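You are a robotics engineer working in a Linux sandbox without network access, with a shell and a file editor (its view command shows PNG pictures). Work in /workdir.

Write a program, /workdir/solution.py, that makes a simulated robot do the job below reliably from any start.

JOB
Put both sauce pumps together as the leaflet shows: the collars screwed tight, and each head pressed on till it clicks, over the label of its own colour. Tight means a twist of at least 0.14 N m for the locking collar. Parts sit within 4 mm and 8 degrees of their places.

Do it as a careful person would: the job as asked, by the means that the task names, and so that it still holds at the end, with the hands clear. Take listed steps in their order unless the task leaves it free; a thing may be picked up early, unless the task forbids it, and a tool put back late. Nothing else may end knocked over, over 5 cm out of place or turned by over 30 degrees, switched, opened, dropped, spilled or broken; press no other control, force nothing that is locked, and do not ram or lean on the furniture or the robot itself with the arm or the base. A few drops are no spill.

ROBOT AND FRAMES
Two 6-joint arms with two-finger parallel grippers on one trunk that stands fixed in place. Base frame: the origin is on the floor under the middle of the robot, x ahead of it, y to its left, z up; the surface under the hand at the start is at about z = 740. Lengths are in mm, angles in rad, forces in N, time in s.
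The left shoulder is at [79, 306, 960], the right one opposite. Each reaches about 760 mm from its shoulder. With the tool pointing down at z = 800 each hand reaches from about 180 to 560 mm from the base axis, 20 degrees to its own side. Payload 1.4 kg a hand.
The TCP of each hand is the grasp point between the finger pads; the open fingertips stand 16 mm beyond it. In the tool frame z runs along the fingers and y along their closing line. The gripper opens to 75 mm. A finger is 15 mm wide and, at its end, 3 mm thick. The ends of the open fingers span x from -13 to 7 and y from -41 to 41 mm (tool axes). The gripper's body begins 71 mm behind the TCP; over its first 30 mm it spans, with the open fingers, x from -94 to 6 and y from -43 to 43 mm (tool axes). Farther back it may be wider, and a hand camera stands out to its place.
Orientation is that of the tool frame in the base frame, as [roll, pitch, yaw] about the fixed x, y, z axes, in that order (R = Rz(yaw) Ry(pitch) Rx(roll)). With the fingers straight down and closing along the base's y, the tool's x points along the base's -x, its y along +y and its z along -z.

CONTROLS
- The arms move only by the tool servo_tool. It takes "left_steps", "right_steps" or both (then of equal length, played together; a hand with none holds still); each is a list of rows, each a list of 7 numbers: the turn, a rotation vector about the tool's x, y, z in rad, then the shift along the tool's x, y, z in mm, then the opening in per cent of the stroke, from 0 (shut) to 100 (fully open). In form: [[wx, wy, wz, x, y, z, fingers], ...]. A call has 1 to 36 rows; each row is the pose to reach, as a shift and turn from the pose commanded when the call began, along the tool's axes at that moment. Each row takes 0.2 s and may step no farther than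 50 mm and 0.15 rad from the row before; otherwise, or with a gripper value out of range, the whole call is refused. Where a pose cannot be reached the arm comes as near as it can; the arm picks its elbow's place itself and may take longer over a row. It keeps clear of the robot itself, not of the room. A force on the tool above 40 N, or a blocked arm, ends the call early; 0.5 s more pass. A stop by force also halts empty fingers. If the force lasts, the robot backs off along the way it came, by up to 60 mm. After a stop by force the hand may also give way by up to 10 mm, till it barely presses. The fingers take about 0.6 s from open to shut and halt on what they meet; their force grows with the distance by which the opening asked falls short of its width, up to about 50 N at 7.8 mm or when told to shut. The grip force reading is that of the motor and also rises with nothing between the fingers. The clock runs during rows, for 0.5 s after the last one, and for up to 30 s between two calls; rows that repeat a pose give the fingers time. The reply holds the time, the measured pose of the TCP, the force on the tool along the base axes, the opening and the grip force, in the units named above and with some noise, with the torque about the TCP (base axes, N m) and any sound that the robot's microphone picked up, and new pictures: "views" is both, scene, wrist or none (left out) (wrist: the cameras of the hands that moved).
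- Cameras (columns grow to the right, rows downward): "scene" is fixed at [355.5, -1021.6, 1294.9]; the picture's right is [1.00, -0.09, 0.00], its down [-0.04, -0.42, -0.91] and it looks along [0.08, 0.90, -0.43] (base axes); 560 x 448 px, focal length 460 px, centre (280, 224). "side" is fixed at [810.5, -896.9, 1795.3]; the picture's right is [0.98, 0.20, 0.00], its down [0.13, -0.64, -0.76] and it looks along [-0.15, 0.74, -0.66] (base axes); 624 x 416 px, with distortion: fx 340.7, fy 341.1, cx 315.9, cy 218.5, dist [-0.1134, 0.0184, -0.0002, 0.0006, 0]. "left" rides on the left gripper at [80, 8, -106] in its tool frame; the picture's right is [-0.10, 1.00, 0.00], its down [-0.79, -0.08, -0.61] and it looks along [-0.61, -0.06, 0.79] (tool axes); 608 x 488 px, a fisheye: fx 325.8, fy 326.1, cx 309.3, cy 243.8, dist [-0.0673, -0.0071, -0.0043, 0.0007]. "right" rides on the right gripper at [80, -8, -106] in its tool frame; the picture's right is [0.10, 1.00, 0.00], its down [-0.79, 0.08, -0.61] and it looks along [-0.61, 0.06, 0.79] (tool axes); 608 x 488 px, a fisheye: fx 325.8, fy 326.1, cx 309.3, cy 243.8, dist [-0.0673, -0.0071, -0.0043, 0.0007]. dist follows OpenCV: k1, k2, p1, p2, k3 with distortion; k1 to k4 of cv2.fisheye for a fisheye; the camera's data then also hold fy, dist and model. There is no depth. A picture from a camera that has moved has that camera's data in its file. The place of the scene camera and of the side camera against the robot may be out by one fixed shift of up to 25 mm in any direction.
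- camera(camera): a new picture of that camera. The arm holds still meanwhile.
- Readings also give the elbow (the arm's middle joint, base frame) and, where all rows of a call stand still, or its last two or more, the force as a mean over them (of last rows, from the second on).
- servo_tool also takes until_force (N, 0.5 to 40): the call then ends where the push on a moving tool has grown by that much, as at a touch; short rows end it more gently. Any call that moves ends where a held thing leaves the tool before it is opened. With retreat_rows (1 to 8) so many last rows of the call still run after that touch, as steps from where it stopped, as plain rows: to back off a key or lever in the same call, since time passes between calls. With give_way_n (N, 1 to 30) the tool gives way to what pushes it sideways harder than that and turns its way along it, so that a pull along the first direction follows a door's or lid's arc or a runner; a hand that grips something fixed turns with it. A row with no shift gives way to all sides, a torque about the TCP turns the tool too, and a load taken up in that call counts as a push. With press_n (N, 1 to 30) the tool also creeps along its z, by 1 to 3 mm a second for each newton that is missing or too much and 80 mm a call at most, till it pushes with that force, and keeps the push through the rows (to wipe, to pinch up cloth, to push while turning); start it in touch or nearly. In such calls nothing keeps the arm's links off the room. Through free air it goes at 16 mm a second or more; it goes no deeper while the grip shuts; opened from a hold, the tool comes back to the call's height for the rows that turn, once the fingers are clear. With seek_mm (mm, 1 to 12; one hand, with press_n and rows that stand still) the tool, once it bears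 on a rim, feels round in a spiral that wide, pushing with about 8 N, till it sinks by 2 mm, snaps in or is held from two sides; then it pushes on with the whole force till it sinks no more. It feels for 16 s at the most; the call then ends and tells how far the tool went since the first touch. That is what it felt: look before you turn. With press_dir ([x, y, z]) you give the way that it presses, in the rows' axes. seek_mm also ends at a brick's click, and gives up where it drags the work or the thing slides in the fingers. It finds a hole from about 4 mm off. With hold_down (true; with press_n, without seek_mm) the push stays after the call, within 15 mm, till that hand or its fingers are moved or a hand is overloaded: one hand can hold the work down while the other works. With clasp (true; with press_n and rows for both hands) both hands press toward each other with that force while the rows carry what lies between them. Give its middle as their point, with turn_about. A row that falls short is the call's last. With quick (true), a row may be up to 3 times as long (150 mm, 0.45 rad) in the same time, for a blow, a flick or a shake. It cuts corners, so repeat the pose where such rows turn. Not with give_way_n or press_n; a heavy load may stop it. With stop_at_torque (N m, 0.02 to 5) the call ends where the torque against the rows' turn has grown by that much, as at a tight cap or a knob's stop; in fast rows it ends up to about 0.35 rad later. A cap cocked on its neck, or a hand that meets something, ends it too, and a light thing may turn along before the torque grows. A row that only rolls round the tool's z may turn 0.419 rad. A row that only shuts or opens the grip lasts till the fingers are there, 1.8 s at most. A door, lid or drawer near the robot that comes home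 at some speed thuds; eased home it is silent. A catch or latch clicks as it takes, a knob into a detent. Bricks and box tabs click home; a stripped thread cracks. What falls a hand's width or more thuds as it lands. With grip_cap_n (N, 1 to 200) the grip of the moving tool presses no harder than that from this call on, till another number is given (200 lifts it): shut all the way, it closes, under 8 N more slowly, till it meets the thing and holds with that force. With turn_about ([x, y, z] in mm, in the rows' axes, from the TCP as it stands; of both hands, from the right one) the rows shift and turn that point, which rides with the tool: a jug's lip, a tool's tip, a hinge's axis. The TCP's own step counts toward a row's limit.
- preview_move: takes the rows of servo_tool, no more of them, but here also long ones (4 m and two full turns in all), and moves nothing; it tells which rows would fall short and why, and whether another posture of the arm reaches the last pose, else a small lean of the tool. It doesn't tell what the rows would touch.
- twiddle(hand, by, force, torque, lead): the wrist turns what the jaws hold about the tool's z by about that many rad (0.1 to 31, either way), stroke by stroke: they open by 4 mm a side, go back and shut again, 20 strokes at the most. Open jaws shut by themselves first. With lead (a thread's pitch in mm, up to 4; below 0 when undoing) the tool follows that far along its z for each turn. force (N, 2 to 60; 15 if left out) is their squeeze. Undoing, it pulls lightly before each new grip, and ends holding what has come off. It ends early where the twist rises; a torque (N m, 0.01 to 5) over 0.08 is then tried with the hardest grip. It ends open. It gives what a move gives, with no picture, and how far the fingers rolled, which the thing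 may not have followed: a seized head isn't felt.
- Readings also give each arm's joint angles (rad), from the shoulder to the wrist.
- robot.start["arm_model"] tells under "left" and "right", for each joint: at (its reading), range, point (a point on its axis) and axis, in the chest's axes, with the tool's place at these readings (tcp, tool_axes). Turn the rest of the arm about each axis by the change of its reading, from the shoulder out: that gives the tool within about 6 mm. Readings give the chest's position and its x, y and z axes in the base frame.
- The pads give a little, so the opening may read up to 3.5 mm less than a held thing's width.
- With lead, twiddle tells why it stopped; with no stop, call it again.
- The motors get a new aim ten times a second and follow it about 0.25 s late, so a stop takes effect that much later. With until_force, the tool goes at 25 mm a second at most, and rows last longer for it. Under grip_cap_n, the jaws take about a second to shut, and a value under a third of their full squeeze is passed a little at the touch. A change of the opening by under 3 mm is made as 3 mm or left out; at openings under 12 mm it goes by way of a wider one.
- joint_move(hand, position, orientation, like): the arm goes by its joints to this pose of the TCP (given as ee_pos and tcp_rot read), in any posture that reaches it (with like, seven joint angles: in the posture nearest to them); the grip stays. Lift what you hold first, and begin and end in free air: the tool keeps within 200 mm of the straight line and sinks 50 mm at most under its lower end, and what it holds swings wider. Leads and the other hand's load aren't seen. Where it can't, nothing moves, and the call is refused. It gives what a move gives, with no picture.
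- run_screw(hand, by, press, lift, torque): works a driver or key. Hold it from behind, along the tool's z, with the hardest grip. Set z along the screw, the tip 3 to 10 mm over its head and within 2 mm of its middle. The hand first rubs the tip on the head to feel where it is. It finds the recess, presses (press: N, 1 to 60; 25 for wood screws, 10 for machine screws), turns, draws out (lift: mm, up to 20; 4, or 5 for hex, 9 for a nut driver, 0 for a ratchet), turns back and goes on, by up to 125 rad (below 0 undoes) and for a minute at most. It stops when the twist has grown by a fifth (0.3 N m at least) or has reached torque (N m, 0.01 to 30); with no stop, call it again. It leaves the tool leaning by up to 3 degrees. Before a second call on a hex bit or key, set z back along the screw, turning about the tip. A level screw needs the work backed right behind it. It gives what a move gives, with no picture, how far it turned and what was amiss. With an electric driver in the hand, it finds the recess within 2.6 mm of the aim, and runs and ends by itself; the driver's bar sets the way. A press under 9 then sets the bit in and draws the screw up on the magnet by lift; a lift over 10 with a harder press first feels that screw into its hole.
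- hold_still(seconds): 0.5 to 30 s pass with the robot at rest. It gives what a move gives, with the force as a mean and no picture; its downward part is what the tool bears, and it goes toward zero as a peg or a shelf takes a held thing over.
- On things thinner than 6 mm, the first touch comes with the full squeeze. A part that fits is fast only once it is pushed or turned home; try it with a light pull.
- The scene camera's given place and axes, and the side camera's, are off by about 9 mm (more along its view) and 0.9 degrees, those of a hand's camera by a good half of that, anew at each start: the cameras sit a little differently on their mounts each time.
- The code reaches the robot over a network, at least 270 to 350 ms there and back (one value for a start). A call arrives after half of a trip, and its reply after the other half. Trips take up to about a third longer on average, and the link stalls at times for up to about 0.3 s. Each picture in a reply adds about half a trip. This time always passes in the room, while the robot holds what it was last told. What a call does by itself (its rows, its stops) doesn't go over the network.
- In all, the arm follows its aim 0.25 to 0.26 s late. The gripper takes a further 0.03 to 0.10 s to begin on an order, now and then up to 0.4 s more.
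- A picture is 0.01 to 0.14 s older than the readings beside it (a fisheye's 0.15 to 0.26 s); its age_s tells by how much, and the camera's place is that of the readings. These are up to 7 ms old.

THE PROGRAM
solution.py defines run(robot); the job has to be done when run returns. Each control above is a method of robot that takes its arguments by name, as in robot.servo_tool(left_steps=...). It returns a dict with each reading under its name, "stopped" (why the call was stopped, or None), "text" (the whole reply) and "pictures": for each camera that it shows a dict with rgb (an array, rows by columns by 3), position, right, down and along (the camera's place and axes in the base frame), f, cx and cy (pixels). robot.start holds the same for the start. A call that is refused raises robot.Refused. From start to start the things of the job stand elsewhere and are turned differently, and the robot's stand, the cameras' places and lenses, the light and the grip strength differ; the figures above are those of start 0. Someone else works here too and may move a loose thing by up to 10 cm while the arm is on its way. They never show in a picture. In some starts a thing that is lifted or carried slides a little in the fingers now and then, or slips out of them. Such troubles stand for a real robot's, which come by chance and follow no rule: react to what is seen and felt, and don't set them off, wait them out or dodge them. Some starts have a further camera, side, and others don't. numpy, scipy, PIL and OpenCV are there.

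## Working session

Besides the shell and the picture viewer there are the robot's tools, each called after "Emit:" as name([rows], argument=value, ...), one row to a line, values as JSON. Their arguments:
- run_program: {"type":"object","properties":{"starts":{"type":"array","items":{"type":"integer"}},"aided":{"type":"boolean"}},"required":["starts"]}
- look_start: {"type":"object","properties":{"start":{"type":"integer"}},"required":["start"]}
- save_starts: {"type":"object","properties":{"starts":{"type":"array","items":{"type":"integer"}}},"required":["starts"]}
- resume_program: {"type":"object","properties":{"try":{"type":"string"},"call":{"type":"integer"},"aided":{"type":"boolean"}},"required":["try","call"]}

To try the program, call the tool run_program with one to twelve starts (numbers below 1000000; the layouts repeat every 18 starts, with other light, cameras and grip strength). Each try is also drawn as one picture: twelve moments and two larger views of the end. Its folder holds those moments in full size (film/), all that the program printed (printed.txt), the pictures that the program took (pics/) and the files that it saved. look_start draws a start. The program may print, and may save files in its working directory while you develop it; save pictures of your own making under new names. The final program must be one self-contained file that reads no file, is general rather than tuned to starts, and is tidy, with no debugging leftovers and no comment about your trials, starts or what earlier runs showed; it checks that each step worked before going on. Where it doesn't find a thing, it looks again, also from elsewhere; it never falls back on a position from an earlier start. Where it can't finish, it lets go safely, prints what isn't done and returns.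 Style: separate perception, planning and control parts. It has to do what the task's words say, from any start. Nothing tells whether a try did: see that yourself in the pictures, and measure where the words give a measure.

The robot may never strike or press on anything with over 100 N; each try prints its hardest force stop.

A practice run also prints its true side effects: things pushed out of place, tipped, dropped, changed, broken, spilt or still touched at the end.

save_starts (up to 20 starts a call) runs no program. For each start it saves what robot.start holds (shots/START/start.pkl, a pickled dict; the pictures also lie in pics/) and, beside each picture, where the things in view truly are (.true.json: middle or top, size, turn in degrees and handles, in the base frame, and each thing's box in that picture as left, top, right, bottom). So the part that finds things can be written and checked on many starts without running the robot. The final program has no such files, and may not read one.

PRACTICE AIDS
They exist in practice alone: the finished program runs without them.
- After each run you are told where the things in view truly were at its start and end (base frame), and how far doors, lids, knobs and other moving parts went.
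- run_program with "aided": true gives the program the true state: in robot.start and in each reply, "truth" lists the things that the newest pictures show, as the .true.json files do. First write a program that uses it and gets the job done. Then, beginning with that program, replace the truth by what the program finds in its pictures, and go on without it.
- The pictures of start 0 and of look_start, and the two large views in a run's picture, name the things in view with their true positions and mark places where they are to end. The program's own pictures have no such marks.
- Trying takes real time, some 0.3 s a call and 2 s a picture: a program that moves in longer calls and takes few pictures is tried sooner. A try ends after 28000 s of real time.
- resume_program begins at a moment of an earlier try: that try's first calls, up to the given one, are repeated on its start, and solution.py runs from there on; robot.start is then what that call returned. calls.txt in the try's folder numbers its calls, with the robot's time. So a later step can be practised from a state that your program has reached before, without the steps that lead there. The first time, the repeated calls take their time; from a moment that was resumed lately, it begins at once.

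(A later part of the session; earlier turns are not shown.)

```bash
cd /workdir && cat src/a_geometry.py src/b_arm.py src/c_shapes.py
```

```text
"""Puts two sauce pumps together as their leaflet shows, with two soft arms and their hand cameras."""

import contextlib
import functools
import itertools
from collections import namedtuple

import cv2
import numpy as np
from scipy import ndimage
from scipy.linalg import block_diag
from scipy.spatial import ConvexHull

# ======================================================================
# Geometry (mm, rad; poses are 4 x 4 matrices)
# ======================================================================

EX, EY, EZ = np.eye(3)
FINGERS_DOWN = np.diag([-1.0, 1.0, -1.0])


def unit(v):
    v = np.asarray(v, float)
    return v / (np.linalg.norm(v, axis=-1, keepdims=True) + 1e-12)


def wrap(angle, period=2 * np.pi):
    return (angle + period / 2) % period - period / 2


def rotation(vector):
    return cv2.Rodrigues(np.asarray(vector, float))[0]


def rotation_vector(matrix):
    axis = np.array([matrix[2, 1] - matrix[1, 2], matrix[0, 2] - matrix[2, 0], matrix[1, 0] - matrix[0, 1]]) / 2
    sine, cosine = np.linalg.norm(axis), (np.trace(matrix) - 1) / 2
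    if cosine < -0.99:
        return cv2.Rodrigues(np.ascontiguousarray(matrix))[0].ravel()
    return axis * (np.arctan2(sine, cosine) / sine if sine > 1e-9 else 1.0)


def pose(position=(0, 0, 0), turn=None):
    result = np.eye(4)
    result[:3, 3] = position
    if turn is not None:
        result[:3, :3] = turn
    return result


def upright(x, y, z, yaw=0.0):
    return pose((x, y, z), rotation(EZ * yaw))


def inverse(p):
    return pose(-p[:3, :3].T @ p[:3, 3], p[:3, :3].T)


def apply(p, points):
    return np.asarray(points, float) @ p[:3, :3].T + p[:3, 3]


def nudged(p, twist):
    """The pose shifted by twist[:3] and turned about its own origin by twist[3:]."""
    return pose(p[:3, 3] + twist[:3], rotation(twist[3:]) @ p[:3, :3])


def difference(p, reference):
    """The twist that nudges reference to p."""
    return np.r_[p[:3, 3] - reference[:3, 3], rotation_vector(p[:3, :3] @ reference[:3, :3].T)]


def shifted(p, shift):
    return pose(p[:3, 3] + shift, p[:3, :3])


def yaw_of(p):
    return np.arctan2(p[1, 0] - p[0, 1], p[0, 0] + p[1, 1])


def tilt_of(p):
    return np.arccos(np.clip(p[2, 2], -1, 1))


def cross_matrix(v):
    return np.array([[0, -v[2], v[1]], [v[2], 0, -v[0]], [-v[1], v[0], 0]])


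def about(point):
    """Turns a twist about the base frame's origin into the same twist about a point."""
    return np.block([[np.eye(3), -cross_matrix(point)], [np.zeros((3, 3)), np.eye(3)]])


class Solid:
    """A convex body round some points: its half-spaces, and points along its edges."""

    def __init__(self, points, spacing=5.0):
        self.points = np.asarray(points, float)
        hull = ConvexHull(self.points)
        self.planes = np.unique(hull.equations.round(4), axis=0)
        self.middle = (self.points.min(0) + self.points.max(0)) / 2
        self.radius = np.linalg.norm(self.points - self.middle, axis=1).max()
        lines = []
        for face, neighbours in enumerate(hull.neighbors):
            for corner, other in enumerate(neighbours):
                if other > face and hull.equations[face, :3] @ hull.equations[other, :3] < 0.999:
                    start, end = self.points[np.delete(hull.simplices[face], corner)]
                    lines.append(np.linspace(start, end, 2 + int(np.linalg.norm(end - start) / spacing)))
        self.outline = np.unique(np.vstack(lines).round(2), axis=0)

    def distance(self, points):
        """A lower bound of the distance to each point, negative inside."""
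        return (points @ self.planes[:, :3].T + self.planes[:, 3]).max(-1)

    def hides(self, eye, points, margin):
        """Whether the body, grown by margin, stands between the eye and each point."""
        start = self.planes[:, :3] @ eye + self.planes[:, 3] - margin
        rate = (points - eye) @ self.planes[:, :3].T + 1e-9
        crossing = -start / rate
        enter = np.where(rate < 0, crossing, 0).max(1)
        leave = np.where(rate > 0, crossing, 1).min(1)
        return enter < np.minimum(leave, 1)


def block(low, high, spacing=5.0):
    return Solid(list(itertools.product(*zip(low, high))), spacing)


def drum(radius, bottom, top, frame=np.eye(4), top_radius=None, spacing=8.0):
    angles = np.arange(16) * np.pi / 8
    rings = ((radius, bottom), (top_radius or radius, top))
    return Solid(apply(frame, [(r * np.cos(a), r * np.sin(a), z) for r, z in rings for a in angles]), spacing)


class Bulk:
    """Solids at their places; each piece is (solid, pose)."""

    def __init__(self, pieces=()):
        self.pieces = list(pieces)
        self.middles = np.array([apply(place, solid.middle) for solid, place in self.pieces]).reshape(-1, 3)
        self.radii = np.array([solid.radius for solid, _ in self.pieces])

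    def __add__(self, other):
        return Bulk(self.pieces + other.pieces)

    def lowest(self):
        return min((solid.points @ place[2, :3]).min() + place[2, 3] for solid, place in self.pieces)

    def corners(self):
        return np.vstack([apply(place, solid.points) for solid, place in self.pieces])

    def apart_from(self, point, margin):
        """Only the pieces that are farther than a margin from a point."""
        return Bulk((solid, place) for solid, place in self.pieces if solid.distance(apply(inverse(place), point)) > margin)

    def gap(self, other, enough):
        """The distance to another bulk (negative where they overlap), but no more than enough."""
        apart = np.linalg.norm(self.middles[:, None] - other.middles, axis=2) - self.radii[:, None] - other.radii
        for i, k in np.argwhere(apart < enough):
            (first, first_place), (second, second_place) = self.pieces[i], other.pieces[k]
            forth = inverse(second_place) @ first_place
            back = inverse(forth)
            if max(second.distance(apply(forth, first.middle)) - first.radius,
                   first.distance(apply(back, second.middle)) - second.radius) < enough:
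                enough = min(enough, second.distance(apply(forth, first.outline)).min(),
                             first.distance(apply(back, second.outline)).min())
        return enough

    def hides(self, eye, points, margin):
        """Whether any of it stands between the eye and each point."""
        hidden = np.zeros(len(points), bool)
        if not self.pieces:
            return hidden
        sight, to_middles = points - eye, self.middles - eye
        lengths = (sight * sight).sum(1)[:, None]
        products = sight @ to_middles.T
        along = np.clip(products / lengths, 0, 1)
        near = along * (along * lengths - 2 * products) + (to_middles ** 2).sum(1) < (self.radii + abs(margin)) ** 2
        for k in np.flatnonzero(near.any(0)):
            solid, back, asked = self.pieces[k][0], inverse(self.pieces[k][1]), near[:, k] & ~hidden
            hidden[asked] = solid.hides(apply(back, eye), apply(back, points[asked]), margin)
        return hidden


# ======================================================================
# The arms' geometry
# ======================================================================

SQUARE_POSTURE = np.array([0, 0, 1, 1, 1, 0]) * np.pi / 2


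def swing(axis, point, angle):
    """The motion of a turn about a line."""
    turn = rotation(axis * angle)
    return pose(point - turn @ point, turn)


class Kinematics:
    """An arm as it is built: a turning base, three joints in one upright plane, and two at the wrist."""

    def __init__(self, model, chest):
        self.indices = [i for i, axis in enumerate(model["axis"]) if any(axis)]
        self.first_joints = np.array(model["at"])[self.indices]
        self.range = np.array(model["range"])[self.indices]
        self.zero = self.first_joints
        self.points = np.array(model["point"])[self.indices] + chest
        self.axes = unit(np.array(model["axis"])[self.indices])
        self.zero_tool = pose(np.add(model["tcp"], chest), np.array(model["tool_axes"]).T)
        tool, self.points, axes = self.forward(SQUARE_POSTURE)
        self.zero, self.axes, self.zero_tool = SQUARE_POSTURE, axes.round(), pose(tool[:3, 3], tool[:3, :3].round())
        self.points[:, 1] = self.points[0, 1]
        self.points[4:] = (self.points[5, 0], self.points[0, 1], self.points[4, 2])
        self.base = self.points[0]
        self.wrist = apply(inverse(self.zero_tool), self.points[5])

    def forward(self, joints):
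        """The tool's pose, and a point on each joint's axis with the axis."""
        motion, points, axes = np.eye(4), [], []
        for axis, point, angle in zip(self.axes, self.points, joints - self.zero):
            points.append(motion[:3, :3] @ point + motion[:3, 3])
            axes.append(motion[:3, :3] @ axis)
            motion = motion @ swing(axis, point, angle)
        return motion @ self.zero_tool, np.array(points), np.array(axes)

    def tool(self, joints):
        return self.forward(joints)[0]

    def jacobian(self, joints, point):
        """The twist about a point for a turn of each joint."""
        _, points, axes = self.forward(joints)
        return np.vstack([np.cross(axes, point - points).T, axes.T])

    def gravity(self, joints):
        """Roughly the torque (N m) that the arm's own weight puts on each joint."""
        tool, points, axes = self.forward(joints)
        centres = np.array([points[0], (points[1] + points[2]) / 2, (points[2] + points[3]) / 2, points[4], points[5],
                            apply(tool, (-44, 0, -90))])
        weights = np.triu(np.tile([0, 1.2, 0.9, 0.45, 0.4, 0.7], (6, 1))) * 9.81e-3
        moments = weights @ centres - weights.sum(1)[:, None] * points
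        return axes[:, 1] * moments[:, 0] - axes[:, 0] * moments[:, 1]

    def solve(self, tools):
        """The joints for one tool pose or many; NaN where the arm is too short."""
        tools = np.asarray(tools)
        wrist = tools[..., :3, :3] @ self.wrist + tools[..., :3, 3]
        out, across = wrist[..., 0] - self.base[0], wrist[..., 1] - self.base[1]
        yaw = np.arctan2(across, out)
        turn = tools[..., :3, :3] @ self.zero_tool[:3, :3].T
        cos, sin = np.cos(yaw)[..., None], np.sin(yaw)[..., None]
        ahead, aside = cos * turn[..., 0, :] + sin * turn[..., 1, :], cos * turn[..., 1, :] - sin * turn[..., 0, :]
        pitch = np.arctan2(ahead[..., 2], turn[..., 2, 2])
        lean, roll = np.arcsin(np.clip(-aside[..., 2], -1, 1)), np.arctan2(aside[..., 0], aside[..., 1])
        shoulder, elbow, knuckle, hinge = self.points[1:5, 2] + 1j * (self.points[1:5, 0] - self.base[0])
        upper, fore = elbow - shoulder, knuckle - elbow
        goal = wrist[..., 2] + 1j * np.hypot(out, across) - (hinge - knuckle) * np.exp(1j * pitch) - shoulder
        cosine = (abs(goal) ** 2 - abs(upper) ** 2 - abs(fore) ** 2) / (2 * abs(upper) * abs(fore))
        bend = np.arccos(np.where(abs(cosine) < 1, cosine, np.nan)) - np.angle(fore / upper)
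        lift = np.angle(goal) - np.angle(upper + fore * np.exp(1j * np.nan_to_num(bend)))
        angles = np.stack([yaw, lift, bend, pitch - lift - bend, lean, roll], -1)
        return self.zero + angles * self.axes.sum(1)

    def leeway(self, joints):
        """How far (rad) the joints are from their ends and the arm from being stretched; negative if beyond."""
        ends = np.minimum(joints - self.range[:, 0], self.range[:, 1] - joints).min(-1)
        return np.nan_to_num(np.minimum(ends, (joints[..., 2] - 0.45) / 2), nan=-1)


def finger_piece(*sections):
    """A piece of a finger in tool axes, its pad at y = 0; a section is (z, the x of its back, its thickness)."""
    return Solid([(x, y, z) for z, back, thickness in sections for x in (back, 7) for y in (0, thickness)], 3.0)


FINGER = (finger_piece((16, -6.5, 2.6), (-9, -28, 7.2)), finger_piece((-9, -28, 7.2), (-50, -65, 24), (-71, -85, 25)))
PAD = np.array([-1.0, 0, 10])
FINGERTIP_CORNERS = np.array([(7, 0, 16), (-6.5, 0, 16), (-28, 0, -9)])
PALM = (block((-95, -46, -101), (8, 46, -64), 8.0), drum(33, -205, -101, pose((-44, 0, 0)), spacing=16.0))
CAMERA_BODY = block((-17, -17, -22), (17, 17, 3))
CAMERA_STALK = block((0, -12, -124), (75, 12, -108), 8.0)
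LINK = drum(44, -30, 285, spacing=25.0)
KNUCKLE = drum(44, -40, 100, spacing=20.0)
WRIST_MOTOR = drum(36, 0, 108, spacing=20.0)
OTHER_FINGER = tuple(Solid(piece.points * (1, -1, 1), 3.0) for piece in FINGER)
FULL_OPENING = 75.0


def gripper_bulk(tool, opening):
    one, other = (tool @ pose((0, sign * opening / 2, 0)) for sign in (1, -1))
    return Bulk([(piece, one) for piece in FINGER] + [(piece, other) for piece in OTHER_FINGER]
                + [(piece, tool) for piece in PALM])


def pointing(origin, direction):
    """A pose whose z runs along a direction."""
    z = unit(direction)
    x = unit(np.cross(EY if abs(z[1]) < 0.9 else EX, z))
    return pose(origin, np.array([x, np.cross(z, x), z]).T)


def link_bulk(points, axes):
    """The arm from its shoulder to its wrist."""
    forward = axes[4] * np.sign(axes[4] @ np.cross(axes[3], points[3] - points[4]))
    return Bulk([(LINK, pointing(points[1], points[2] - points[1])), (LINK, pointing(points[2], points[3] - points[2])),
                 (KNUCKLE, pointing(points[3], points[4] - points[3])), (WRIST_MOTOR, pointing(points[4], forward))])


# ======================================================================
# Perception: what the things look like
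# ======================================================================

# The contrast to expect at an edge. Where both of its faces show, the cues before SEAM count as ANY;
# a RIM's top is lighter than its wall, and a LIP is lighter than all that shows beside it.
ANY, DARK, RED, YELLOW, CREAM, SEAM, WIRE, RIM, LIP = range(9)


def rounded_rectangle(half_x, half_y, radius=0.0, middle=(0, 0)):
    """Corner points, anticlockwise."""
    corners = []
    for k, (sx, sy) in enumerate(((1, 1), (-1, 1), (-1, -1), (1, -1))):
        for a in (k + np.linspace(0, 1, 4 if radius > 6 else 2 if radius else 1)) * np.pi / 2:
            corners.append((sx * (half_x - radius) + radius * np.cos(a), sy * (half_y - radius) + radius * np.sin(a)))
    return np.array(corners) + middle


class Shape:
    """The edges that a thing shows and the solids with which it hides others; origin at its foot.

    An edge point is a row of: place, tangent, the normals of the two faces that meet there,
    the way out of the thing, the contrast to expect (cue), and the length that it stands for.
    """

    def __init__(self, spacing=2.5):
        self.spacing = spacing
        self.rows = []
        self.cones = []
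        self.solids = []

    def edge(self, start, end, face, other_face, cue, out=None):
        start, end = np.asarray(start, float), np.asarray(end, float)
        length = np.linalg.norm(end - start)
        count = max(1, round(length / self.spacing))
        out = unit(np.add(face, other_face)) if out is None else out
        for k in range(count):
            place = start + (end - start) * (k + 0.5) / count
            self.rows.append(np.r_[place, (end - start) / length, face, other_face, out, cue, length / count])

    def rim(self, outline, z, cue, face=EZ, hole=False, painted=False):
        """A level edge round an outline."""
        for a, b in zip(outline, np.roll(outline, -1, 0)):
            side = unit([b[1] - a[1], a[0] - b[0], 0]) * (-1 if hole else 1)
            self.edge((*a, z), (*b, z), face, 0 * side if painted else side, cue, side if painted else None)

    def prism(self, outline, bottom, top, cue, foot=True, top_outline=None, top_cue=None):
        top_outline = outline if top_outline is None else top_outline
        self.rim(top_outline, top, cue if top_cue is None else top_cue)
        if foot:
            self.rim(outline, bottom, cue, -EZ)
        sides = [unit([b[1] - a[1], a[0] - b[0], 0]) for a, b in zip(outline, np.roll(outline, -1, 0))]
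        for k, (low, high) in enumerate(zip(outline, top_outline)):
            self.edge((*low, bottom), (*high, top), sides[k - 1], sides[k], cue)
        self.solids.append(Solid([(*corner, bottom) for corner in outline] + [(*corner, top) for corner in top_outline]))

    def ring(self, radius, z, cue, face=(0, 1), other_face=(1, 0), frame=np.eye(4)):
        """A circular edge; the faces' normals are given as (outward, upward)."""
        count = max(16, round(2 * np.pi * radius / self.spacing * 1.3))
        for a in np.arange(count) * 2 * np.pi / count:
            radial = frame[:3, :3] @ (np.cos(a), np.sin(a), 0)
            first, second = (f[0] * radial + f[1] * frame[:3, 2] for f in (face, other_face))
            self.rows.append(np.r_[frame[:3, 3] + radius * radial + z * frame[:3, 2], np.cross(frame[:3, 2], radial),
                                   first, second, unit(first + second), cue, 2 * np.pi * radius / count])

    def rounded_corners(self, half_x, half_y, radius, bottom, top, cue):
        for k, (sx, sy) in enumerate(((1, 1), (-1, 1), (-1, -1), (1, -1))):
            frame = upright(sx * (half_x - radius), sy * (half_y - radius), 0, (k + 0.5) * np.pi / 2)
            self.cones.append((frame, radius, radius, bottom, top, (1, 0), cue, np.pi / 4))

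    def turned(self, radius, bottom, top, cue, top_radius=None, frame=np.eye(4), ends=(True, True)):
        """A cylinder or cone."""
        top_radius = top_radius or radius
        wall = unit([top - bottom, radius - top_radius])
        self.cones.append((frame, radius, top_radius, bottom, top, wall, cue, np.pi))
        self.solids.append(drum(radius, bottom, top, frame, top_radius))
        if ends[0]:
            self.ring(radius, bottom, cue, (0, -1), wall, frame)
        if ends[1]:
            self.ring(top_radius, top, cue, (0, 1), wall, frame)

    def seen_from(self, eye):
        """Place, tangent, way out, cue and length of the edge points that face the eye."""
        if isinstance(self.rows, list):
            self.rows = np.array(self.rows).reshape(-1, 17)
        sight = unit(eye - self.rows[:, :3])
        first, second = (sight * self.rows[:, 6:9]).sum(1), (sight * self.rows[:, 9:12]).sum(1)
        rows = self.rows[:, [0, 1, 2, 3, 4, 5, 12, 13, 14, 15, 16]]
        crease = (first > 0) & (second > 0)
        rows[np.where(crease, rows[:, 9] < SEAM, rows[:, 9] == RIM), 9] = ANY
        rows[crease, 6:9] = unit(self.rows[crease, 9:12] - self.rows[crease, 6:9])
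        rows[crease, 10] *= 0.5
        parts = [rows[(np.maximum(first, second) > 0.03) & ~(crease & (np.minimum(first, second) < 0.2))]]
        for frame, radius, top_radius, bottom, top, wall, cue, arc in self.cones:
            x, y, z = apply(inverse(frame), eye)
            cosine = (radius - wall[1] / wall[0] * (z - bottom)) / (np.hypot(x, y) + 1e-9)
            if abs(cosine) > 0.95:
                continue
            count = max(1, round((top - bottom) / self.spacing))
            sides = wrap(np.arctan2(y, x) + np.arccos(cosine) * np.array([1, -1]))
            for a in sides[np.abs(sides) <= arc]:
                radial = np.array([np.cos(a), np.sin(a), 0])
                start, end = apply(frame, [radius * radial + bottom * EZ, top_radius * radial + top * EZ])
                places = start + np.outer((np.arange(count) + 0.5) / count, end - start)
                rest = np.r_[unit(end - start), frame[:3, :3] @ radial, cue, (top - bottom) / count]
                parts.append(np.c_[places, np.tile(rest, (count, 1))])
        return np.vstack(parts)

    def bulk(self, place):
        return Bulk((solid, place) for solid in self.solids)


class Group:
    """Shapes at their places, as one shape."""

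    def __init__(self, members):
        self.members = members

    def seen_from(self, eye):
        parts = [shape.seen_from(apply(inverse(place), eye)) for shape, place in self.members]
        for rows, (_, place) in zip(parts, self.members):
            rows[:, :9] = rows[:, :9] @ block_diag(*[place[:3, :3].T] * 3) + np.r_[place[:3, 3], np.zeros(6)]
        return np.vstack(parts)

    def bulk(self, place):
        return Bulk((solid, place @ own) for shape, own in self.members for solid in shape.solids)


TABLE = 740.0
TRAY_FLOOR = 4.0
TRAY_HALF = np.array([130.5, 161.9])
CUPS = {"piston": (12, 5, 14.0), "spring": (85, 60, 14.0), "barrel": (12, 100, 17.7)}
BAY_X = {"yellow": -52.3, "red": 52.3}


def stand_shape():
    shape = Shape(5)
    shape.prism(rounded_rectangle(105, 65), 0, 50, SEAM, foot=False)
    for x in BAY_X.values():
        shape.rim(rounded_rectangle(30.6, 44.6, 0, (x, 0)), 50, SEAM, hole=True)
    shape.spacing = 2.5
    for x, cue in ((BAY_X["yellow"], YELLOW), (BAY_X["red"], RED)):
        shape.rim(rounded_rectangle(42, 6.75, 0, (x, -55.4)), 50.2, cue, painted=True)
        label = rounded_rectangle(41.8, 15.8, 0, (x, 27.4))
        for a, b in zip(label, np.roll(label, -1, 0)):
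            shape.edge((a[0], -65.2, a[1]), (b[0], -65.2, b[1]), -EY, 0 * EY, cue, unit([b[1] - a[1], 0, a[0] - b[0]]))
    return shape


def tray_shape(sign):
    """The left tray (sign 1) or its mirror image."""
    shape = Shape(6)
    outline = rounded_rectangle(*TRAY_HALF, 15.4)
    shape.rim(outline, 12.15, DARK)
    shape.rim(outline, 1, DARK, -EZ)
    for axis, end in itertools.product((0, 1), (1, -1)):
        low, high = np.r_[-TRAY_HALF, 0], np.r_[TRAY_HALF, 12]
        low[axis], high[axis] = sorted(end * (TRAY_HALF[axis] - np.array([0, 8])))
        shape.solids.append(block(low, high, 8.0))
    shape.spacing = 2.5
    for x, y, radius in CUPS.values():
        shape.turned(radius, TRAY_FLOOR, 15.7, ANY, frame=pose((sign * x, y, 0)))
    return shape


def jar_shape():
    shape = Shape(3)
    outline = rounded_rectangle(29, 43, 2.7)
    shape.rim(outline, 0, ANY, -EZ)
    shape.rim(outline, 105, RIM)
    shape.rim(rounded_rectangle(26.4, 40.4, 1.5), 105, LIP, hole=True)
    shape.rounded_corners(29, 43, 2.7, 0, 105, ANY)
    shape.solids.append(Solid([(*corner, z) for corner in outline for z in (0, 105)]))
    return shape


def lid_shape():
    shape = Shape(3)
    shape.prism(rounded_rectangle(24.6, 38.7), 0, 6, DARK, top_outline=rounded_rectangle(25.8, 39.8))
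    shape.prism(rounded_rectangle(29, 43), 6, 14, DARK, top_cue=ANY)
    shape.ring(13.4, 14, ANY, (0, 1), (-1, 0))
    for sign in (1, -1):
        shape.prism(rounded_rectangle(16, 3, 0, (0, sign * 22)), 14, 21, ANY,
                    top_outline=rounded_rectangle(16, 2, 0, (0, sign * 23)))
    return shape


def barrel_shape():
    shape = Shape(2.5)
    shape.turned(13, 0, 80, ANY, ends=(True, False))
    shape.prism(rounded_rectangle(18, 18), 80, 87.7, ANY)
    shape.turned(13.1, 87.7, 110, ANY, ends=(False, True))
    shape.ring(10.9, 110, ANY, (0, 1), (-1, 0))
    return shape


def spring_shape():
    shape = Shape(3)
    shape.turned(8.8, 0, 60, WIRE)
    return shape


def piston_shape():
    shape = Shape(2)
    shape.turned(9.8, 0, 20, CREAM)
    shape.turned(6.05, 20, 76.7, CREAM, ends=(False, True))
    shape.turned(4.6, 76.7, 87.8, CREAM, ends=(False, True))
    return shape


def collar_shape():
    shape = Shape(2)
    shape.turned(18.9, 0, 16, DARK, ends=(True, False))
    shape.ring(18.9, 16, ANY)
    shape.ring(7, 16, ANY, (0, 1), (-1, 0))
    return shape


def head_shape(cue):
    """Its spout points along -y."""
    shape = Shape(2)
    shape.turned(14.8, 0, 23.6, cue, ends=(True, False))
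    shape.ring(14.8, 23.6, cue, unit([1, 1]), (1, 0))
    shape.turned(14.8, 23.6, 28, cue, 10.9, ends=(False, True))
    root, bend, tip = np.array([(0, 0, 19.3), (0, -49.7, 19.3), (0, -55.5, 9.75)])
    shape.turned(3.85, 15, 49.7, cue, frame=pointing(root, bend - root), ends=(False, False))
    shape.turned(3.85, 2, np.linalg.norm(tip - bend), cue, frame=pointing(bend, tip - bend), ends=(False, True))
    return shape


def fingers_shape(opening):
    """The fingers' outline as their own camera sees it, in tool axes."""
    lines = [(EY, [(7, 2.7, 14.5), (7, 7.2, -9), (7, 13, -25), (7, 21.6, -45)]), (EZ, [(5.2, 0.3, 16.1), (5.2, 2, 16.1)])]
    if opening > 20:
        lines.append((-EY, [(-7.6, 0, 14), (-23.5, 0.4, -3.8), (-45.3, 2, -28)]))
    shape = Shape(1.5)
    for (out, corners), mirror in itertools.product(lines, ((1, 1, 1), (1, -1, 1))):
        corners = (np.array(corners) + EY * opening / 2) * mirror
        for start, end in zip(corners, corners[1:]):
            shape.edge(start, end, EX, 0 * EX, ANY, out * mirror)
    return shape


# folds: how many turns about its axis leave it the same (0: it is round).
Kind = namedtuple("Kind", "name shape height folds")
STAND = Kind("stand", stand_shape(), 50, 1)
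TRAYS = {"left": Kind("left tray", tray_shape(1), 12, 1), "right": Kind("right tray", tray_shape(-1), 12, 1)}
JAR = Kind("jar", jar_shape(), 105, 2)
LID = Kind("lid", lid_shape(), 21, 2)
BARREL = Kind("barrel", barrel_shape(), 110, 4)
SPRING = Kind("spring", spring_shape(), 60, 0)
PISTON = Kind("piston", piston_shape(), 88, 0)
COLLAR = Kind("collar", collar_shape(), 16, 0)
HEADS = {"red": Kind("red head", head_shape(RED), 28, 1), "yellow": Kind("yellow head", head_shape(YELLOW), 28, 1)}
```

```bash
cd /workdir && cat src/d_view.py src/e_scene.py
```

```text
# ======================================================================
# Perception: pictures and the edges in them
# ======================================================================

BRIGHTNESS = np.array([1, 1, 1, 0]) / 3
# By cue: the mix of log colours and texture that rises on the way out of the thing, and the slope of a clear edge.
CUE_MIX = np.array([BRIGHTNESS, BRIGHTNESS, (-0.9, 1.15, -0.25, 0), (0.15, -0.95, 0.8, 0), (-0.5, -0.5, 1, 0),
                    BRIGHTNESS, (0, 0, 0, -1), -BRIGHTNESS, -BRIGHTNESS], np.float32)
CUE_SLOPE = np.array([0.04, 0.05, 0.06, 0.06, 0.025, 0.04, 0.012, 0.04, 0.04])
UNSIGNED = (ANY, SEAM)
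PROFILE_STEP = 0.5
# To save memory, pictures are kept as whole multiples of this, and maps of edges as bytes.
GRAIN = np.float32(1 / 4096)
WAYS = np.array([np.cos(np.arange(16) * np.pi / 8), np.sin(np.arange(16) * np.pi / 8)], np.float32)


def interpolate(image, pixels):
    return cv2.remap(image, pixels.astype(np.float32), None, cv2.INTER_LINEAR, borderMode=cv2.BORDER_REPLICATE)


class View:
    """A picture of a hand camera, with the readings that go with it."""

    def __init__(self, picture, side, stances):
        self.side, self.stances = side, stances
        self.focal = np.array([picture["f"], picture.get("fy", picture["f"])])
        self.centre = np.array([picture["cx"], picture["cy"]])
        self.distortion = np.asarray(picture["dist"], float)
        colours = np.log(np.asarray(picture["rgb"], np.float32) + 25)
        grey = colours.mean(-1)
        detail = cv2.GaussianBlur(grey, (0, 0), 0.7) - cv2.GaussianBlur(grey, (0, 0), 2.5)
        texture = cv2.GaussianBlur(np.minimum(np.abs(detail), 0.15), (0, 0), 2.0)
        self.channels = np.rint(np.dstack([colours, texture]) / GRAIN).astype(np.int16)
        self.size = np.array(grey.shape[::-1])
        self.camera = pose(picture["position"], np.array([picture[k] for k in ("right", "down", "along")]).T)
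        self.cover = Bulk()

    def _stretch(self, angle):
        square = angle * angle
        k = self.distortion
        return 1 + square * (k[0] + square * (k[1] + square * (k[2] + square * k[3])))

    def project(self, points):
        local = (np.asarray(points, float) - self.camera[:3, 3]) @ self.camera[:3, :3]
        off = np.hypot(local[..., 0], local[..., 1]) + 1e-9
        angle = np.minimum(np.arctan2(off, local[..., 2]), 1.4)
        return self.centre + self.focal * local[..., :2] * (angle * self._stretch(angle) / off)[..., None]

    def rays(self, pixels):
        flat = (np.asarray(pixels, float) - self.centre) / self.focal
        off = np.linalg.norm(flat, axis=-1) + 1e-9
        angle = off
        for _ in range(8):
            angle = np.minimum(off / self._stretch(angle), 1.4)
        local = np.concatenate([flat * (np.sin(angle) / off)[..., None], np.cos(angle)[..., None]], -1)
        return local @ self.camera[:3, :3].T

    def on_level(self, pixels, z):
        """Where the pixels' rays meet the level plane at z."""
        rays = self.rays(pixels)
        return self.camera[:3, 3] + rays * ((z - self.camera[2, 3]) / np.minimum(rays[..., 2:], -0.02))

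    def in_frame(self, pixels, border=4):
        inside = ((pixels > border) & (pixels < self.size - 1 - border)).all(-1)
        return inside & (np.linalg.norm((pixels - self.centre) / self.focal, axis=-1) < 0.93)

    def pixel_rates(self, points):
        """How each point's pixel moves with the point: n x 2 x 3."""
        return np.stack([self.project(points + d / 2) - self.project(points - d / 2) for d in np.eye(3)], -1)

    def sample(self, pixels):
        """The log colours and the texture at some pixels."""
        return interpolate(self.channels, pixels) * GRAIN

    def edge_profiles(self, pixels, normals, cues, reach):
        """The edge strength (1: clear) along each normal, from -reach to reach pixels."""
        pad = 6
        count = int(np.ceil(reach / PROFILE_STEP))
        steps = np.arange(-count - pad, count + pad + 1) * PROFILE_STEP
        line = pixels[:, None] + normals[:, None] * steps[:, None]
        along = (normals[:, ::-1] * (1, -1))[:, None]
        values = sum(self.sample(line + along * k) for k in (-1.2, 0, 1.2)) / 3
        if (cues == WIRE).any():
            strip = np.array([self.sample(line + along * k) for k in np.arange(-8, 8.1, 1.6)]) @ BRIGHTNESS
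            values[..., 3] = np.minimum(np.abs(np.diff(strip, 2, axis=0)), 0.2).mean(0)
        slope = ndimage.gaussian_filter1d(values, 1.4, axis=1, order=1) / PROFILE_STEP
        bend = ndimage.gaussian_filter1d(values[..., :3], 2.0, axis=1, order=2, truncate=6) / PROFILE_STEP ** 2
        signed = np.maximum(np.einsum("nkc,nc->nk", slope, CUE_MIX[cues]), 0)
        unsigned = np.sqrt((slope[..., :3] ** 2 + 2.5 * (cues == SEAM)[:, None, None] * bend ** 2).mean(-1))
        strength = np.where(np.isin(cues, UNSIGNED)[:, None], unsigned, signed) / CUE_SLOPE[cues][:, None]
        return steps[pad:-pad], strength[:, pad:-pad]

    def nearest_edges(self, pixels, normals, cues, reach):
        """How far out the best edge within reach lies from each pixel, and how clear it is (0 to 1)."""
        steps, strength = self.edge_profiles(pixels, normals, cues, reach + 0.5)
        inner = strength[:, 1:-1]
        peaks = (inner >= strength[:, :-2]) & (inner > strength[:, 2:])
        merit = peaks * np.sqrt(inner) * np.exp(-0.5 * (steps[1:-1] / (0.6 * reach)) ** 2)
        best = merit.argmax(1) + 1
        before, peak, after = (strength[np.arange(len(best)), best + k] for k in (-1, 0, 1))
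        offsets = steps[best] + PROFILE_STEP * np.clip(0.5 * (before - after) / (before - 2 * peak + after - 1e-9), -1, 1)
        return offsets, (merit.max(1) > 0) * peak ** 2 / (peak ** 2 + 0.5)


def oriented_edges(channels, cue):
    """Edge strength (0 to 255) for each of sixteen ways of the normal."""
    level = cv2.GaussianBlur(channels @ CUE_MIX[cue], (0, 0), 0.7)
    slope = np.dstack([cv2.Sobel(level, cv2.CV_32F, *order) / 8 for order in ((1, 0), (0, 1))])
    size = np.linalg.norm(slope, axis=-1, keepdims=True) + np.float32(1e-6)
    agreement = ((slope / size).reshape(-1, 2) @ WAYS).reshape(*level.shape, 16)
    if cue in UNSIGNED:
        np.abs(agreement, out=agreement)
    agreement -= 0.8
    agreement *= 5 * 255 * size ** 2 / (size ** 2 + np.float32(0.6 * CUE_SLOPE[cue]) ** 2)
    return agreement.clip(0, 255, out=agreement).astype(np.uint8)


def spread_out(maps, halve=False):
    maps = cv2.dilate(maps, np.ones((3, 3), np.uint8))
    return np.ascontiguousarray(maps[::2, ::2]) if halve else cv2.GaussianBlur(maps, (0, 0), 0.9)


def way_of(normals):
    return np.rint(np.arctan2(normals[:, 1], normals[:, 0]) * 8 / np.pi).astype(int) % 16


class Outline:
    """The edge points of a shape that a view should show, and how they move with the shape's twist."""

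    def __init__(self, view, shape, place, cover):
        eye = view.camera[:3, 3]
        rows = shape.seen_from(apply(inverse(place), eye))
        points = apply(place, rows[:, :3])
        shown = np.flatnonzero(view.in_frame(view.project(points)))
        shown = shown[~shape.bulk(place).hides(eye, points[shown], -0.4)]
        shown = shown[~cover.hides(eye, points[shown], 1.2)]
        self.view, self.rows, self.cues = view, rows[shown], rows[shown, 9].astype(int)
        self.share = rows[shown, 10].sum() / rows[:, 10].sum()
        self.move_to(place)

    def move_to(self, place):
        levers, tangents, outs = (self.rows[:, k:k + 3] @ place[:3, :3].T for k in (0, 3, 6))
        self.pixels = self.view.project(levers + place[:3, 3])
        rates = self.view.pixel_rates(levers + place[:3, 3])
        tangents, outs = (np.einsum("nij,nj->ni", rates, v) for v in (tangents, outs))
        normals = unit(tangents[:, ::-1] * (1, -1))
        self.normals = normals * np.where((normals * outs).sum(1) < 0, -1, 1)[:, None]
        self.weights = np.minimum(1, np.linalg.norm(tangents, axis=1) * self.rows[:, 10] / 5)
        self.rates = np.concatenate([rates, np.cross(levers[:, None], rates)], -1)
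        self.normal_rates = np.einsum("ni,nij->nj", self.normals, self.rates)

    def doubt(self, covariance):
        """How many pixels the edges may be off."""
        return np.sqrt(np.percentile(((self.normal_rates @ covariance) * self.normal_rates).sum(1), 80))

    def search(self, covariance):
        """The twist that lays the outline best on the picture's edges, by a swarm of guesses from coarse to fine."""
        chance = np.random.default_rng(0)
        doubt = self.doubt(covariance)
        top_level = int(np.clip(np.log2(doubt / 1.5), 0, 3))
        some = chance.permutation(len(self.pixels))[:260]
        root = np.linalg.cholesky(covariance + np.eye(6) * 1e-10)
        rates, ways, cues = self.rates[some] @ root, way_of(self.normals[some]), self.cues[some]
        weights = self.weights[some] * np.where(cues == ANY, 1, 1.5)
        low = np.maximum(self.pixels.min(0) - 3.5 * doubt - 6, 0).astype(int)
        high = (self.pixels.max(0) + 3.5 * doubt + 6).astype(int)
        crop = self.view.channels[low[1]:high[1], low[0]:high[0]] * GRAIN
        pyramids = {cue: [oriented_edges(crop, cue)] for cue in set(cues)}
        for pyramid, _ in itertools.product(pyramids.values(), range(top_level)):
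            pyramid.append(spread_out(pyramid[-1], halve=True))
        count = 300 * (1 + top_level)
        guesses = chance.normal(size=(count * (2 + top_level), 6)) * 1.2
        guesses[0] = 0
        firmness = np.einsum("nij,nik->jk", rates, rates) / len(rates)
        for level in range(top_level, -1, -1):
            maps = {cue: spread_out(pyramid[level]) for cue, pyramid in pyramids.items()}
            for narrow in (1.6, 1.0, 0.6):
                moved = (guesses @ rates.reshape(-1, 6).T).reshape(len(guesses), -1, 2) + self.pixels[some] - low
                cells = np.rint(moved / 2 ** level).astype(np.int32)
                scores = -(0.002 + 0.3 / self.weights.sum()) * (guesses ** 2).sum(1)
                for cue, strengths in maps.items():
                    of_cue = cues == cue
                    across = cells[:, of_cue, 0].clip(0, strengths.shape[1] - 1)
                    down = cells[:, of_cue, 1].clip(0, strengths.shape[0] - 1)
                    scores += strengths[down, across, ways[of_cue]] @ weights[of_cue] / (255 * weights.sum())
                best = guesses[np.argsort(-scores)[:20]]
                scatter = np.linalg.cholesky(np.linalg.inv(6 * firmness / (narrow * 2 ** level) ** 2 + 5 * np.eye(6)))
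                guesses = np.vstack([best, best[chance.integers(0, 20, count)] + chance.normal(size=(count, 6)) @ scatter.T])
        return root @ best[0]


# The twist that fits best, what the picture tells of it (as information matrix and vector),
# the share of the expected edges that were found, and how much edge was expected.
Fit = namedtuple("Fit", "twist information evidence quality extent")
NO_FIT = Fit(np.zeros(6), np.zeros((6, 6)), np.zeros(6), 0.0, 0.0)
PIXEL_NOISE = 0.6
EDGE_BIAS = 0.3


def joint_quality(fits, doubt=1.0):
    """The quality of several fits together, the lower the less they have seen."""
    return sum(fit.quality * fit.extent for fit in fits) / (sum(fit.extent for fit in fits) + doubt)


def fit_shape(view, shape, place, covariance, cover):
    """Fits a shape that is expected at a place, within the covariance of its twist."""
    outline = Outline(view, shape, place, cover)
    twist = np.zeros(6)
    for least in (1.3, 8.0):
        if outline.weights.sum() > 6 and outline.doubt(covariance) > least:
            twist = twist + outline.search(covariance / (1 if least < 2 else 16))
            outline = Outline(view, shape, nudged(place, twist), cover)
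    if outline.weights.sum() <= 6:
        return NO_FIT
    prior = block_diag(np.linalg.inv(covariance + np.diag([1e-4] * 3 + [1e-8] * 3)), EDGE_BIAS ** -2)
    for reach in (3.0, 2.2, 1.8):
        offsets, clearness = view.nearest_edges(outline.pixels, outline.normals, outline.cues, reach)
        rates = np.c_[outline.normal_rates, np.where(outline.cues == WIRE, 3, 1)]
        misses = offsets
        offsets = offsets + rates[:, :6] @ twist
        for _ in range(3):
            weights = outline.weights * clearness / (1 + (misses / (0.33 * reach * rates[:, 6] ** 0.5)) ** 2)
            weighted = rates.T * weights / PIXEL_NOISE ** 2
            information, evidence = weighted @ rates, weighted @ offsets
            solution = np.linalg.solve(information + prior, evidence)
            misses = offsets - rates @ solution
        twist = solution[:6]
        outline.move_to(nudged(place, twist))
    of_bias = information[:6, 6] / (information[6, 6] + prior[6, 6])
    found = outline.weights @ (clearness * (np.abs(misses) < rates[:, 6] ** 0.5)) / outline.weights.sum()
    return Fit(twist, information[:6, :6] - np.outer(of_bias, information[6, :6]), evidence[:6] - of_bias * evidence[6],
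               found, outline.weights.sum())


# ======================================================================
# Perception: one Kalman filter over the arms' errors and the things' poses
# ======================================================================

SIDES = ("left", "right")
# The read joints, how hard each is driven (-1 to 1), and the fingers' opening.
Stance = namedtuple("Stance", "joints drive opening")
# An arm's errors: its joints' offsets, play and sag, the twists of its base and camera, and a rest that drifts.
OFFSET, PLAY, SAG, BASE, MOUNT, REST = (slice(k, k + 6) for k in range(0, 36, 6))
USUAL_ERRORS = np.r_[np.zeros(6), -0.0036, -0.0014, -0.0008, -0.0019, -0.0023, -0.0014, 0, 0, 0, 0.008, 0.018, 0,
                     np.zeros(18)]
ERROR_SPREAD = np.r_[0.012, 0.014, 0.017, 0.05, 0.035, 0.045, np.full(6, 0.0008), 0, 0.001, 0.001, 0.008, 0.01, 0,
                     8, 8, 9, 0.02, 0.022, 0, 4.5, 4, 5, 0.006, 0.006, 0.006, 1.1, 1.1, 1.1, 0.004, 0.004, 0.004]
SHAPE_ERROR = np.diag(np.square([0.12, 0.12, 0.12, 0.002, 0.002, 0.002]))
SCALE_ERROR = 0.009
GOOD_FIT = 0.33


def spread(level, vertical, tilt, yaw):
    """The covariance of a twist."""
    return np.diag(np.square([level, level, vertical, tilt, tilt, yaw]))


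NUDGE = spread(2.5, 0.1, 0.002, 0.04)
ASTRAY = spread(4, 4, 0.014, 0.014)


class Arm:
    """Where an arm's hand and camera truly are, from its readings and the errors learnt so far."""

    def __init__(self, side, start, slot):
        self.side, self.slot = side, slot
        self.kinematics = Kinematics(start["arm_model"][side], np.array(start["chest position"]))
        self.errors = USUAL_ERRORS.copy()
        self.lens = View(start["pictures"][side], side, None)
        self.mount = inverse(read_tool(start, side)) @ self.lens.camera
        self.stance = Stance(self.kinematics.solve(read_tool(start, side)), np.zeros(6), start[side + "_grip_width"])
        self.abode = self.stance.joints
        self.barred = []
        self.refresh()

    def refresh(self):
        joints, drive, _ = self.stance
        self.load = self.kinematics.gravity(joints)
        self.bias = self.errors[OFFSET] + self.errors[SAG] * self.load
        self.footing = nudged(pose(self.kinematics.base), self.errors[BASE]) @ pose(-self.kinematics.base)
        tool, points, axes = self.kinematics.forward(joints + self.bias + self.errors[PLAY] * drive)
        self.points, self.axes = apply(self.footing, points), axes @ self.footing[:3, :3].T
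        self.tool = nudged(self.footing @ tool, self.errors[REST])
        self.eye = nudged(self.mount, self.errors[MOUNT])

    def joint_rates(self):
        """The twist about the base frame's origin for a turn of each joint."""
        return np.vstack([np.cross(self.points, self.axes).T, self.axes.T])

    def rates(self, of_camera):
        """The twist of the tool or the camera about the base frame's origin for each of the errors."""
        joints = self.joint_rates()
        mount = about(-apply(self.tool, self.eye[:3, 3])) @ block_diag(*[self.tool[:3, :3]] * 2)
        return np.hstack([joints, joints * self.stance.drive, joints * self.load, about(-self.points[0]),
                          mount * of_camera, about(-self.tool[:3, 3])])

    def joints_for(self, tools):
        return self.kinematics.solve(inverse(self.footing) @ tools) - self.bias

    def tool_at(self, joints):
        return self.footing @ self.kinematics.tool(joints + self.bias)

    def hand_bulk(self, tool, opening):
        return gripper_bulk(tool, opening) + Bulk([(CAMERA_STALK, tool), (CAMERA_BODY, tool @ self.eye)])

    def links_at(self, joints):
        _, points, axes = self.kinematics.forward(joints + self.bias)
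        return link_bulk(apply(self.footing, points), axes)

    def bulk(self):
        return self.hand_bulk(self.tool, self.stance.opening) + self.links_at(self.stance.joints)


def read_tool(reply, side):
    roll, pitch, yaw = reply[side + "_tcp_rot"]
    return pose(reply[side + "_ee_pos"], rotation(EZ * yaw) @ rotation(EY * pitch) @ rotation(EX * roll))


class Thing:
    """A thing on the table; while an arm holds it, its place is counted in that tool's frame."""

    def __init__(self, kind, place, slot):
        self.kind, self.place, self.slot = kind, place, slot
        self.holder = None
        self.lost = self.fitted = False

    @property
    def pose(self):
        return self.holder.tool @ self.place if self.holder else self.place

    @property
    def middle(self):
        return apply(self.pose, EZ * self.kind.height / 2)

    def bulk(self):
        return self.kind.shape.bulk(self.pose)

    def give(self, *amounts):
        """The covariance of the held thing's twist, if it gives by such amounts (tool axes) between the pads."""
        root = about(self.place[:3, 3] - PAD) * amounts
        return root @ root.T

    def slack(self):
        """How the thing may have moved unnoticed."""
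        return self.give(2.5, 0.2, 2.5, 0.005, 0.06, 0.02) if self.holder else NUDGE


class Scene:
    """All that is known of the arms and the things, with the covariance of it."""

    def __init__(self, start):
        size = len(ERROR_SPREAD)
        self.arms = {side: Arm(side, start, slice(k * size, (k + 1) * size)) for k, side in enumerate(SIDES)}
        self.covariance = np.diag(np.tile(ERROR_SPREAD, 2) ** 2)
        self.things = []
        self.clutter = Bulk()

    def stances(self):
        return {side: arm.stance for side, arm in self.arms.items()}

    def take_stances(self, stances):
        """Takes new readings. An arm's rest of error wanders a little with each move, and fades as it goes elsewhere."""
        for side, stance in stances.items():
            arm = self.arms[side]
            rest = np.arange(len(self.covariance))[arm.slot][REST]
            away = np.linalg.norm(stance.joints - arm.abode)
            if away > 0.2:
                kept, arm.abode = np.exp(-away / 0.7), stance.joints
                arm.errors[REST] *= kept
                self.covariance[rest] *= kept
                self.covariance[:, rest] *= kept
                wander = 1 - kept ** 2
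            else:
                wander = np.linalg.norm(stance.joints - arm.stance.joints) + 0.004 * np.abs(stance.drive - arm.stance.drive).sum()
            self.covariance[rest, rest] += wander * ERROR_SPREAD[REST] ** 2
            arm.stance = stance
            arm.refresh()

    def unsettle(self, arm, share):
        """Allows that an arm's rest of error has changed by a share of its usual size."""
        self.covariance[arm.slot, arm.slot][REST, REST] += np.diag((share * ERROR_SPREAD[REST]) ** 2)

    def add(self, kind, place, covariance):
        thing = Thing(kind, place, slice(len(self.covariance), len(self.covariance) + 6))
        self.covariance = block_diag(self.covariance, covariance)
        self.things.append(thing)
        return thing

    def put(self, thing, place, covariance):
        """Forgets what was known of a thing's pose, for this."""
        thing.place, thing.holder, thing.lost = place, None, False
        self.covariance[thing.slot] = self.covariance[:, thing.slot] = 0
        self.covariance[thing.slot, thing.slot] = covariance

    def lose(self, thing):
        """The thing is not where it was; its pose is only kept as a hint."""
        self.put(thing, thing.pose, NUDGE)
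        thing.lost = True

    def loosen(self, thing, covariance):
        self.covariance[thing.slot, thing.slot] += covariance

    def jostle(self, things, pivot, covariance):
        """Allows that some things have moved together, by a twist about a pivot."""
        rates = np.zeros((len(self.covariance), 6))
        for thing in things:
            rates[thing.slot] = about(thing.pose[:3, 3] - pivot)
        self.covariance += rates @ covariance @ rates.T

    def hand_over(self, thing, holder):
        """From now on the thing rides with an arm's tool or, with None, stays where it is."""
        place, rates = thing.pose, self._rates(thing)
        if holder:
            rates[:, holder.slot] -= holder.rates(False)
        rates = about(place[:3, 3]) @ rates
        if holder:
            rates, place = block_diag(*[holder.tool[:3, :3].T] * 2) @ rates, inverse(holder.tool) @ place
        change = np.eye(len(self.covariance))
        change[thing.slot] = rates
        self.covariance = change @ self.covariance @ change.T
        thing.place, thing.holder = place, holder

    def _rates(self, thing):
        """A thing's twist about the base frame's origin for each number of the filter's state."""
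        rates = np.zeros((6, len(self.covariance)))
        rates[:, thing.slot] = about(-thing.pose[:3, 3])
        if thing.holder:
            rates[:, thing.slot] = rates[:, thing.slot] @ block_diag(*[thing.holder.tool[:3, :3]] * 2)
            rates[:, thing.holder.slot] = thing.holder.rates(False)
        return rates

    def doubt_between(self, thing, other, point):
        """The covariance of the point's shift on one thing against the other."""
        rates = (about(point) @ (self._rates(thing) - self._rates(other)))[:3]
        return rates @ self.covariance @ rates.T

    def _absorb(self, rates, information, evidence):
        across = self.covariance @ rates.T
        gain = across @ np.linalg.inv(np.eye(len(rates)) + information @ rates @ across)
        self.covariance = self.covariance - gain @ information @ across.T
        self.covariance = (self.covariance + self.covariance.T) / 2
        change = gain @ evidence
        for arm in self.arms.values():
            arm.errors += change[arm.slot]
            arm.refresh()
        for thing in self.things:
            thing.place = nudged(thing.place, change[thing.slot])

    def insist(self, thing, weights, amount, noise):
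        """Takes it as known, within noise, that the weighted sum of the thing's own twist is that amount."""
        rates = np.zeros((1, len(self.covariance)))
        rates[0, thing.slot] = weights
        self._absorb(rates, np.array([[noise ** -2]]), np.array([amount * noise ** -2]))

    def relate(self, thing, other, place, covariance):
        """Takes it as known, within the covariance of a twist, that the thing has this pose against the other."""
        rates = about(thing.pose[:3, 3]) @ (self._rates(thing) - self._rates(other))
        information = np.linalg.inv(covariance)
        self._absorb(rates, information, information @ difference(place, thing.pose))

    def _absorb_fit(self, rates, fit, sight=np.zeros(3)):
        """Learns from a fit, allowing that the shape is not exact and that its size tells its distance only so well."""
        depth = np.r_[SCALE_ERROR * sight, 0, 0, 0]
        damping = np.linalg.inv(np.eye(6) + fit.information @ (SHAPE_ERROR + np.outer(depth, depth)))
        self._absorb(rates, damping @ fit.information, damping @ fit.evidence)

    def bulk(self, but=()):
        """All that is known to be on the table or in a hand."""
        return self.clutter + Bulk(piece for thing in self.things if thing not in but and not thing.lost
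                                   for piece in thing.bulk().pieces)

    def cover(self, side, but=()):
        """What may hide things from an arm's camera."""
        return sum((gripper_bulk(arm.tool, arm.stance.opening) if arm.side == side else arm.bulk()
                    for arm in self.arms.values()), self.bulk(but))

    def aim(self, view):
        """Sets the view's camera where the filter has it."""
        self.take_stances(view.stances)
        arm = self.arms[view.side]
        view.camera = arm.tool @ arm.eye
        view.cover = gripper_bulk(arm.tool, arm.stance.opening)
        return arm

    def _rates_in(self, view, thing):
        """A thing's twist against a view's camera for each number of the filter's state."""
        arm = self.aim(view)
        rates = self._rates(thing)
        rates[:, arm.slot] -= arm.rates(True)
        return about(thing.pose[:3, 3]) @ rates

    def fit(self, view, thing, looser=np.zeros((6, 6))):
        """Fits a thing in a view without learning from it."""
        rates = self._rates_in(view, thing)
        covariance = rates @ self.covariance @ rates.T + rates[:, thing.slot] @ looser @ rates[:, thing.slot].T
        return fit_shape(view, thing.kind.shape, thing.pose, covariance + SHAPE_ERROR, self.cover(view.side, [thing]))

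    def take_bearings(self, view, things):
        """Allows that the view's camera is farther off than expected, if all these things together fit better so."""
        arm = self.aim(view)
        origin = pose(arm.tool[:3, 3])
        group = Group([(thing.kind.shape, inverse(origin) @ thing.pose) for thing in things])
        rates = about(origin[:3, 3] - things[0].pose[:3, 3]) @ self._rates_in(view, things[0])
        expected = rates @ self.covariance @ rates.T + SHAPE_ERROR
        near, far = (fit_shape(view, group, origin, covariance, self.cover(view.side, things))
                     for covariance in (expected, expected + ASTRAY))
        fit = far if (far.quality - near.quality) * far.extent > 4 else near
        if fit.quality > GOOD_FIT:
            damping = np.linalg.inv(np.eye(6) + fit.information @ spread(0.8, 0.8, 0.003, 0.003))
            information = damping @ fit.information
            if fit.twist @ information @ np.linalg.solve(np.eye(6) + expected @ information, fit.twist) > 14:
                self.covariance[arm.slot, arm.slot][REST, REST] += ASTRAY
            self._absorb(rates, information, damping @ fit.evidence)
        return fit

    def seen_at(self, view, thing, place):
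        """Learns that a thing shows roughly at this place in a view."""
        rates, information = self._rates_in(view, thing), np.linalg.inv(spread(3, 3, 0.015, 0.01))
        self._absorb(rates, information, information @ difference(place, thing.pose))

    def doubt_again(self):
        """Keeps the estimates but forgets how sure it was of the arms, to go over the same views once more."""
        size = 2 * len(ERROR_SPREAD)
        self.covariance = block_diag(np.diag(np.tile(ERROR_SPREAD, 2) ** 2) / 4, self.covariance[size:, size:])

    def study_fingers(self, view):
        """Learns from the fingers in a view how its camera sits on the hand."""
        arm = self.aim(view)
        rates = np.zeros((6, len(self.covariance)))
        rates[:, arm.slot] = about(arm.tool[:3, 3]) @ (arm.rates(False) - arm.rates(True))
        fit = fit_shape(view, fingers_shape(arm.stance.opening), arm.tool, rates @ self.covariance @ rates.T, Bulk())
        if fit.quality > 0.45:
            self._absorb_fit(rates, fit)
        return fit

    def study(self, view, things, shifty=()):
        """Learns from how these things show in a view, one after the other; gives their fits.

        The shifty ones are also looked for some way off, and taken to have moved if they fit better there.
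        """
        fits = {}
        for thing in things:
            if not thing.lost:
                fits[thing] = self.fit(view, thing)
                for slack, enough in ((thing.slack(), 0.75), (9 * thing.slack(), 0.5)):
                    if thing in shifty and fits[thing].quality < enough:
                        elsewhere = self.fit(view, thing, slack)
                        if (elsewhere.quality - max(fits[thing].quality, GOOD_FIT) - 0.04) * elsewhere.extent > 8:
                            self.loosen(thing, slack)
                            fits[thing] = elsewhere
                if fits[thing].quality > GOOD_FIT:
                    self._absorb_fit(self._rates_in(view, thing), fits[thing], thing.pose[:3, 3] - view.camera[:3, 3])
        self.aim(view)
        return fits
```

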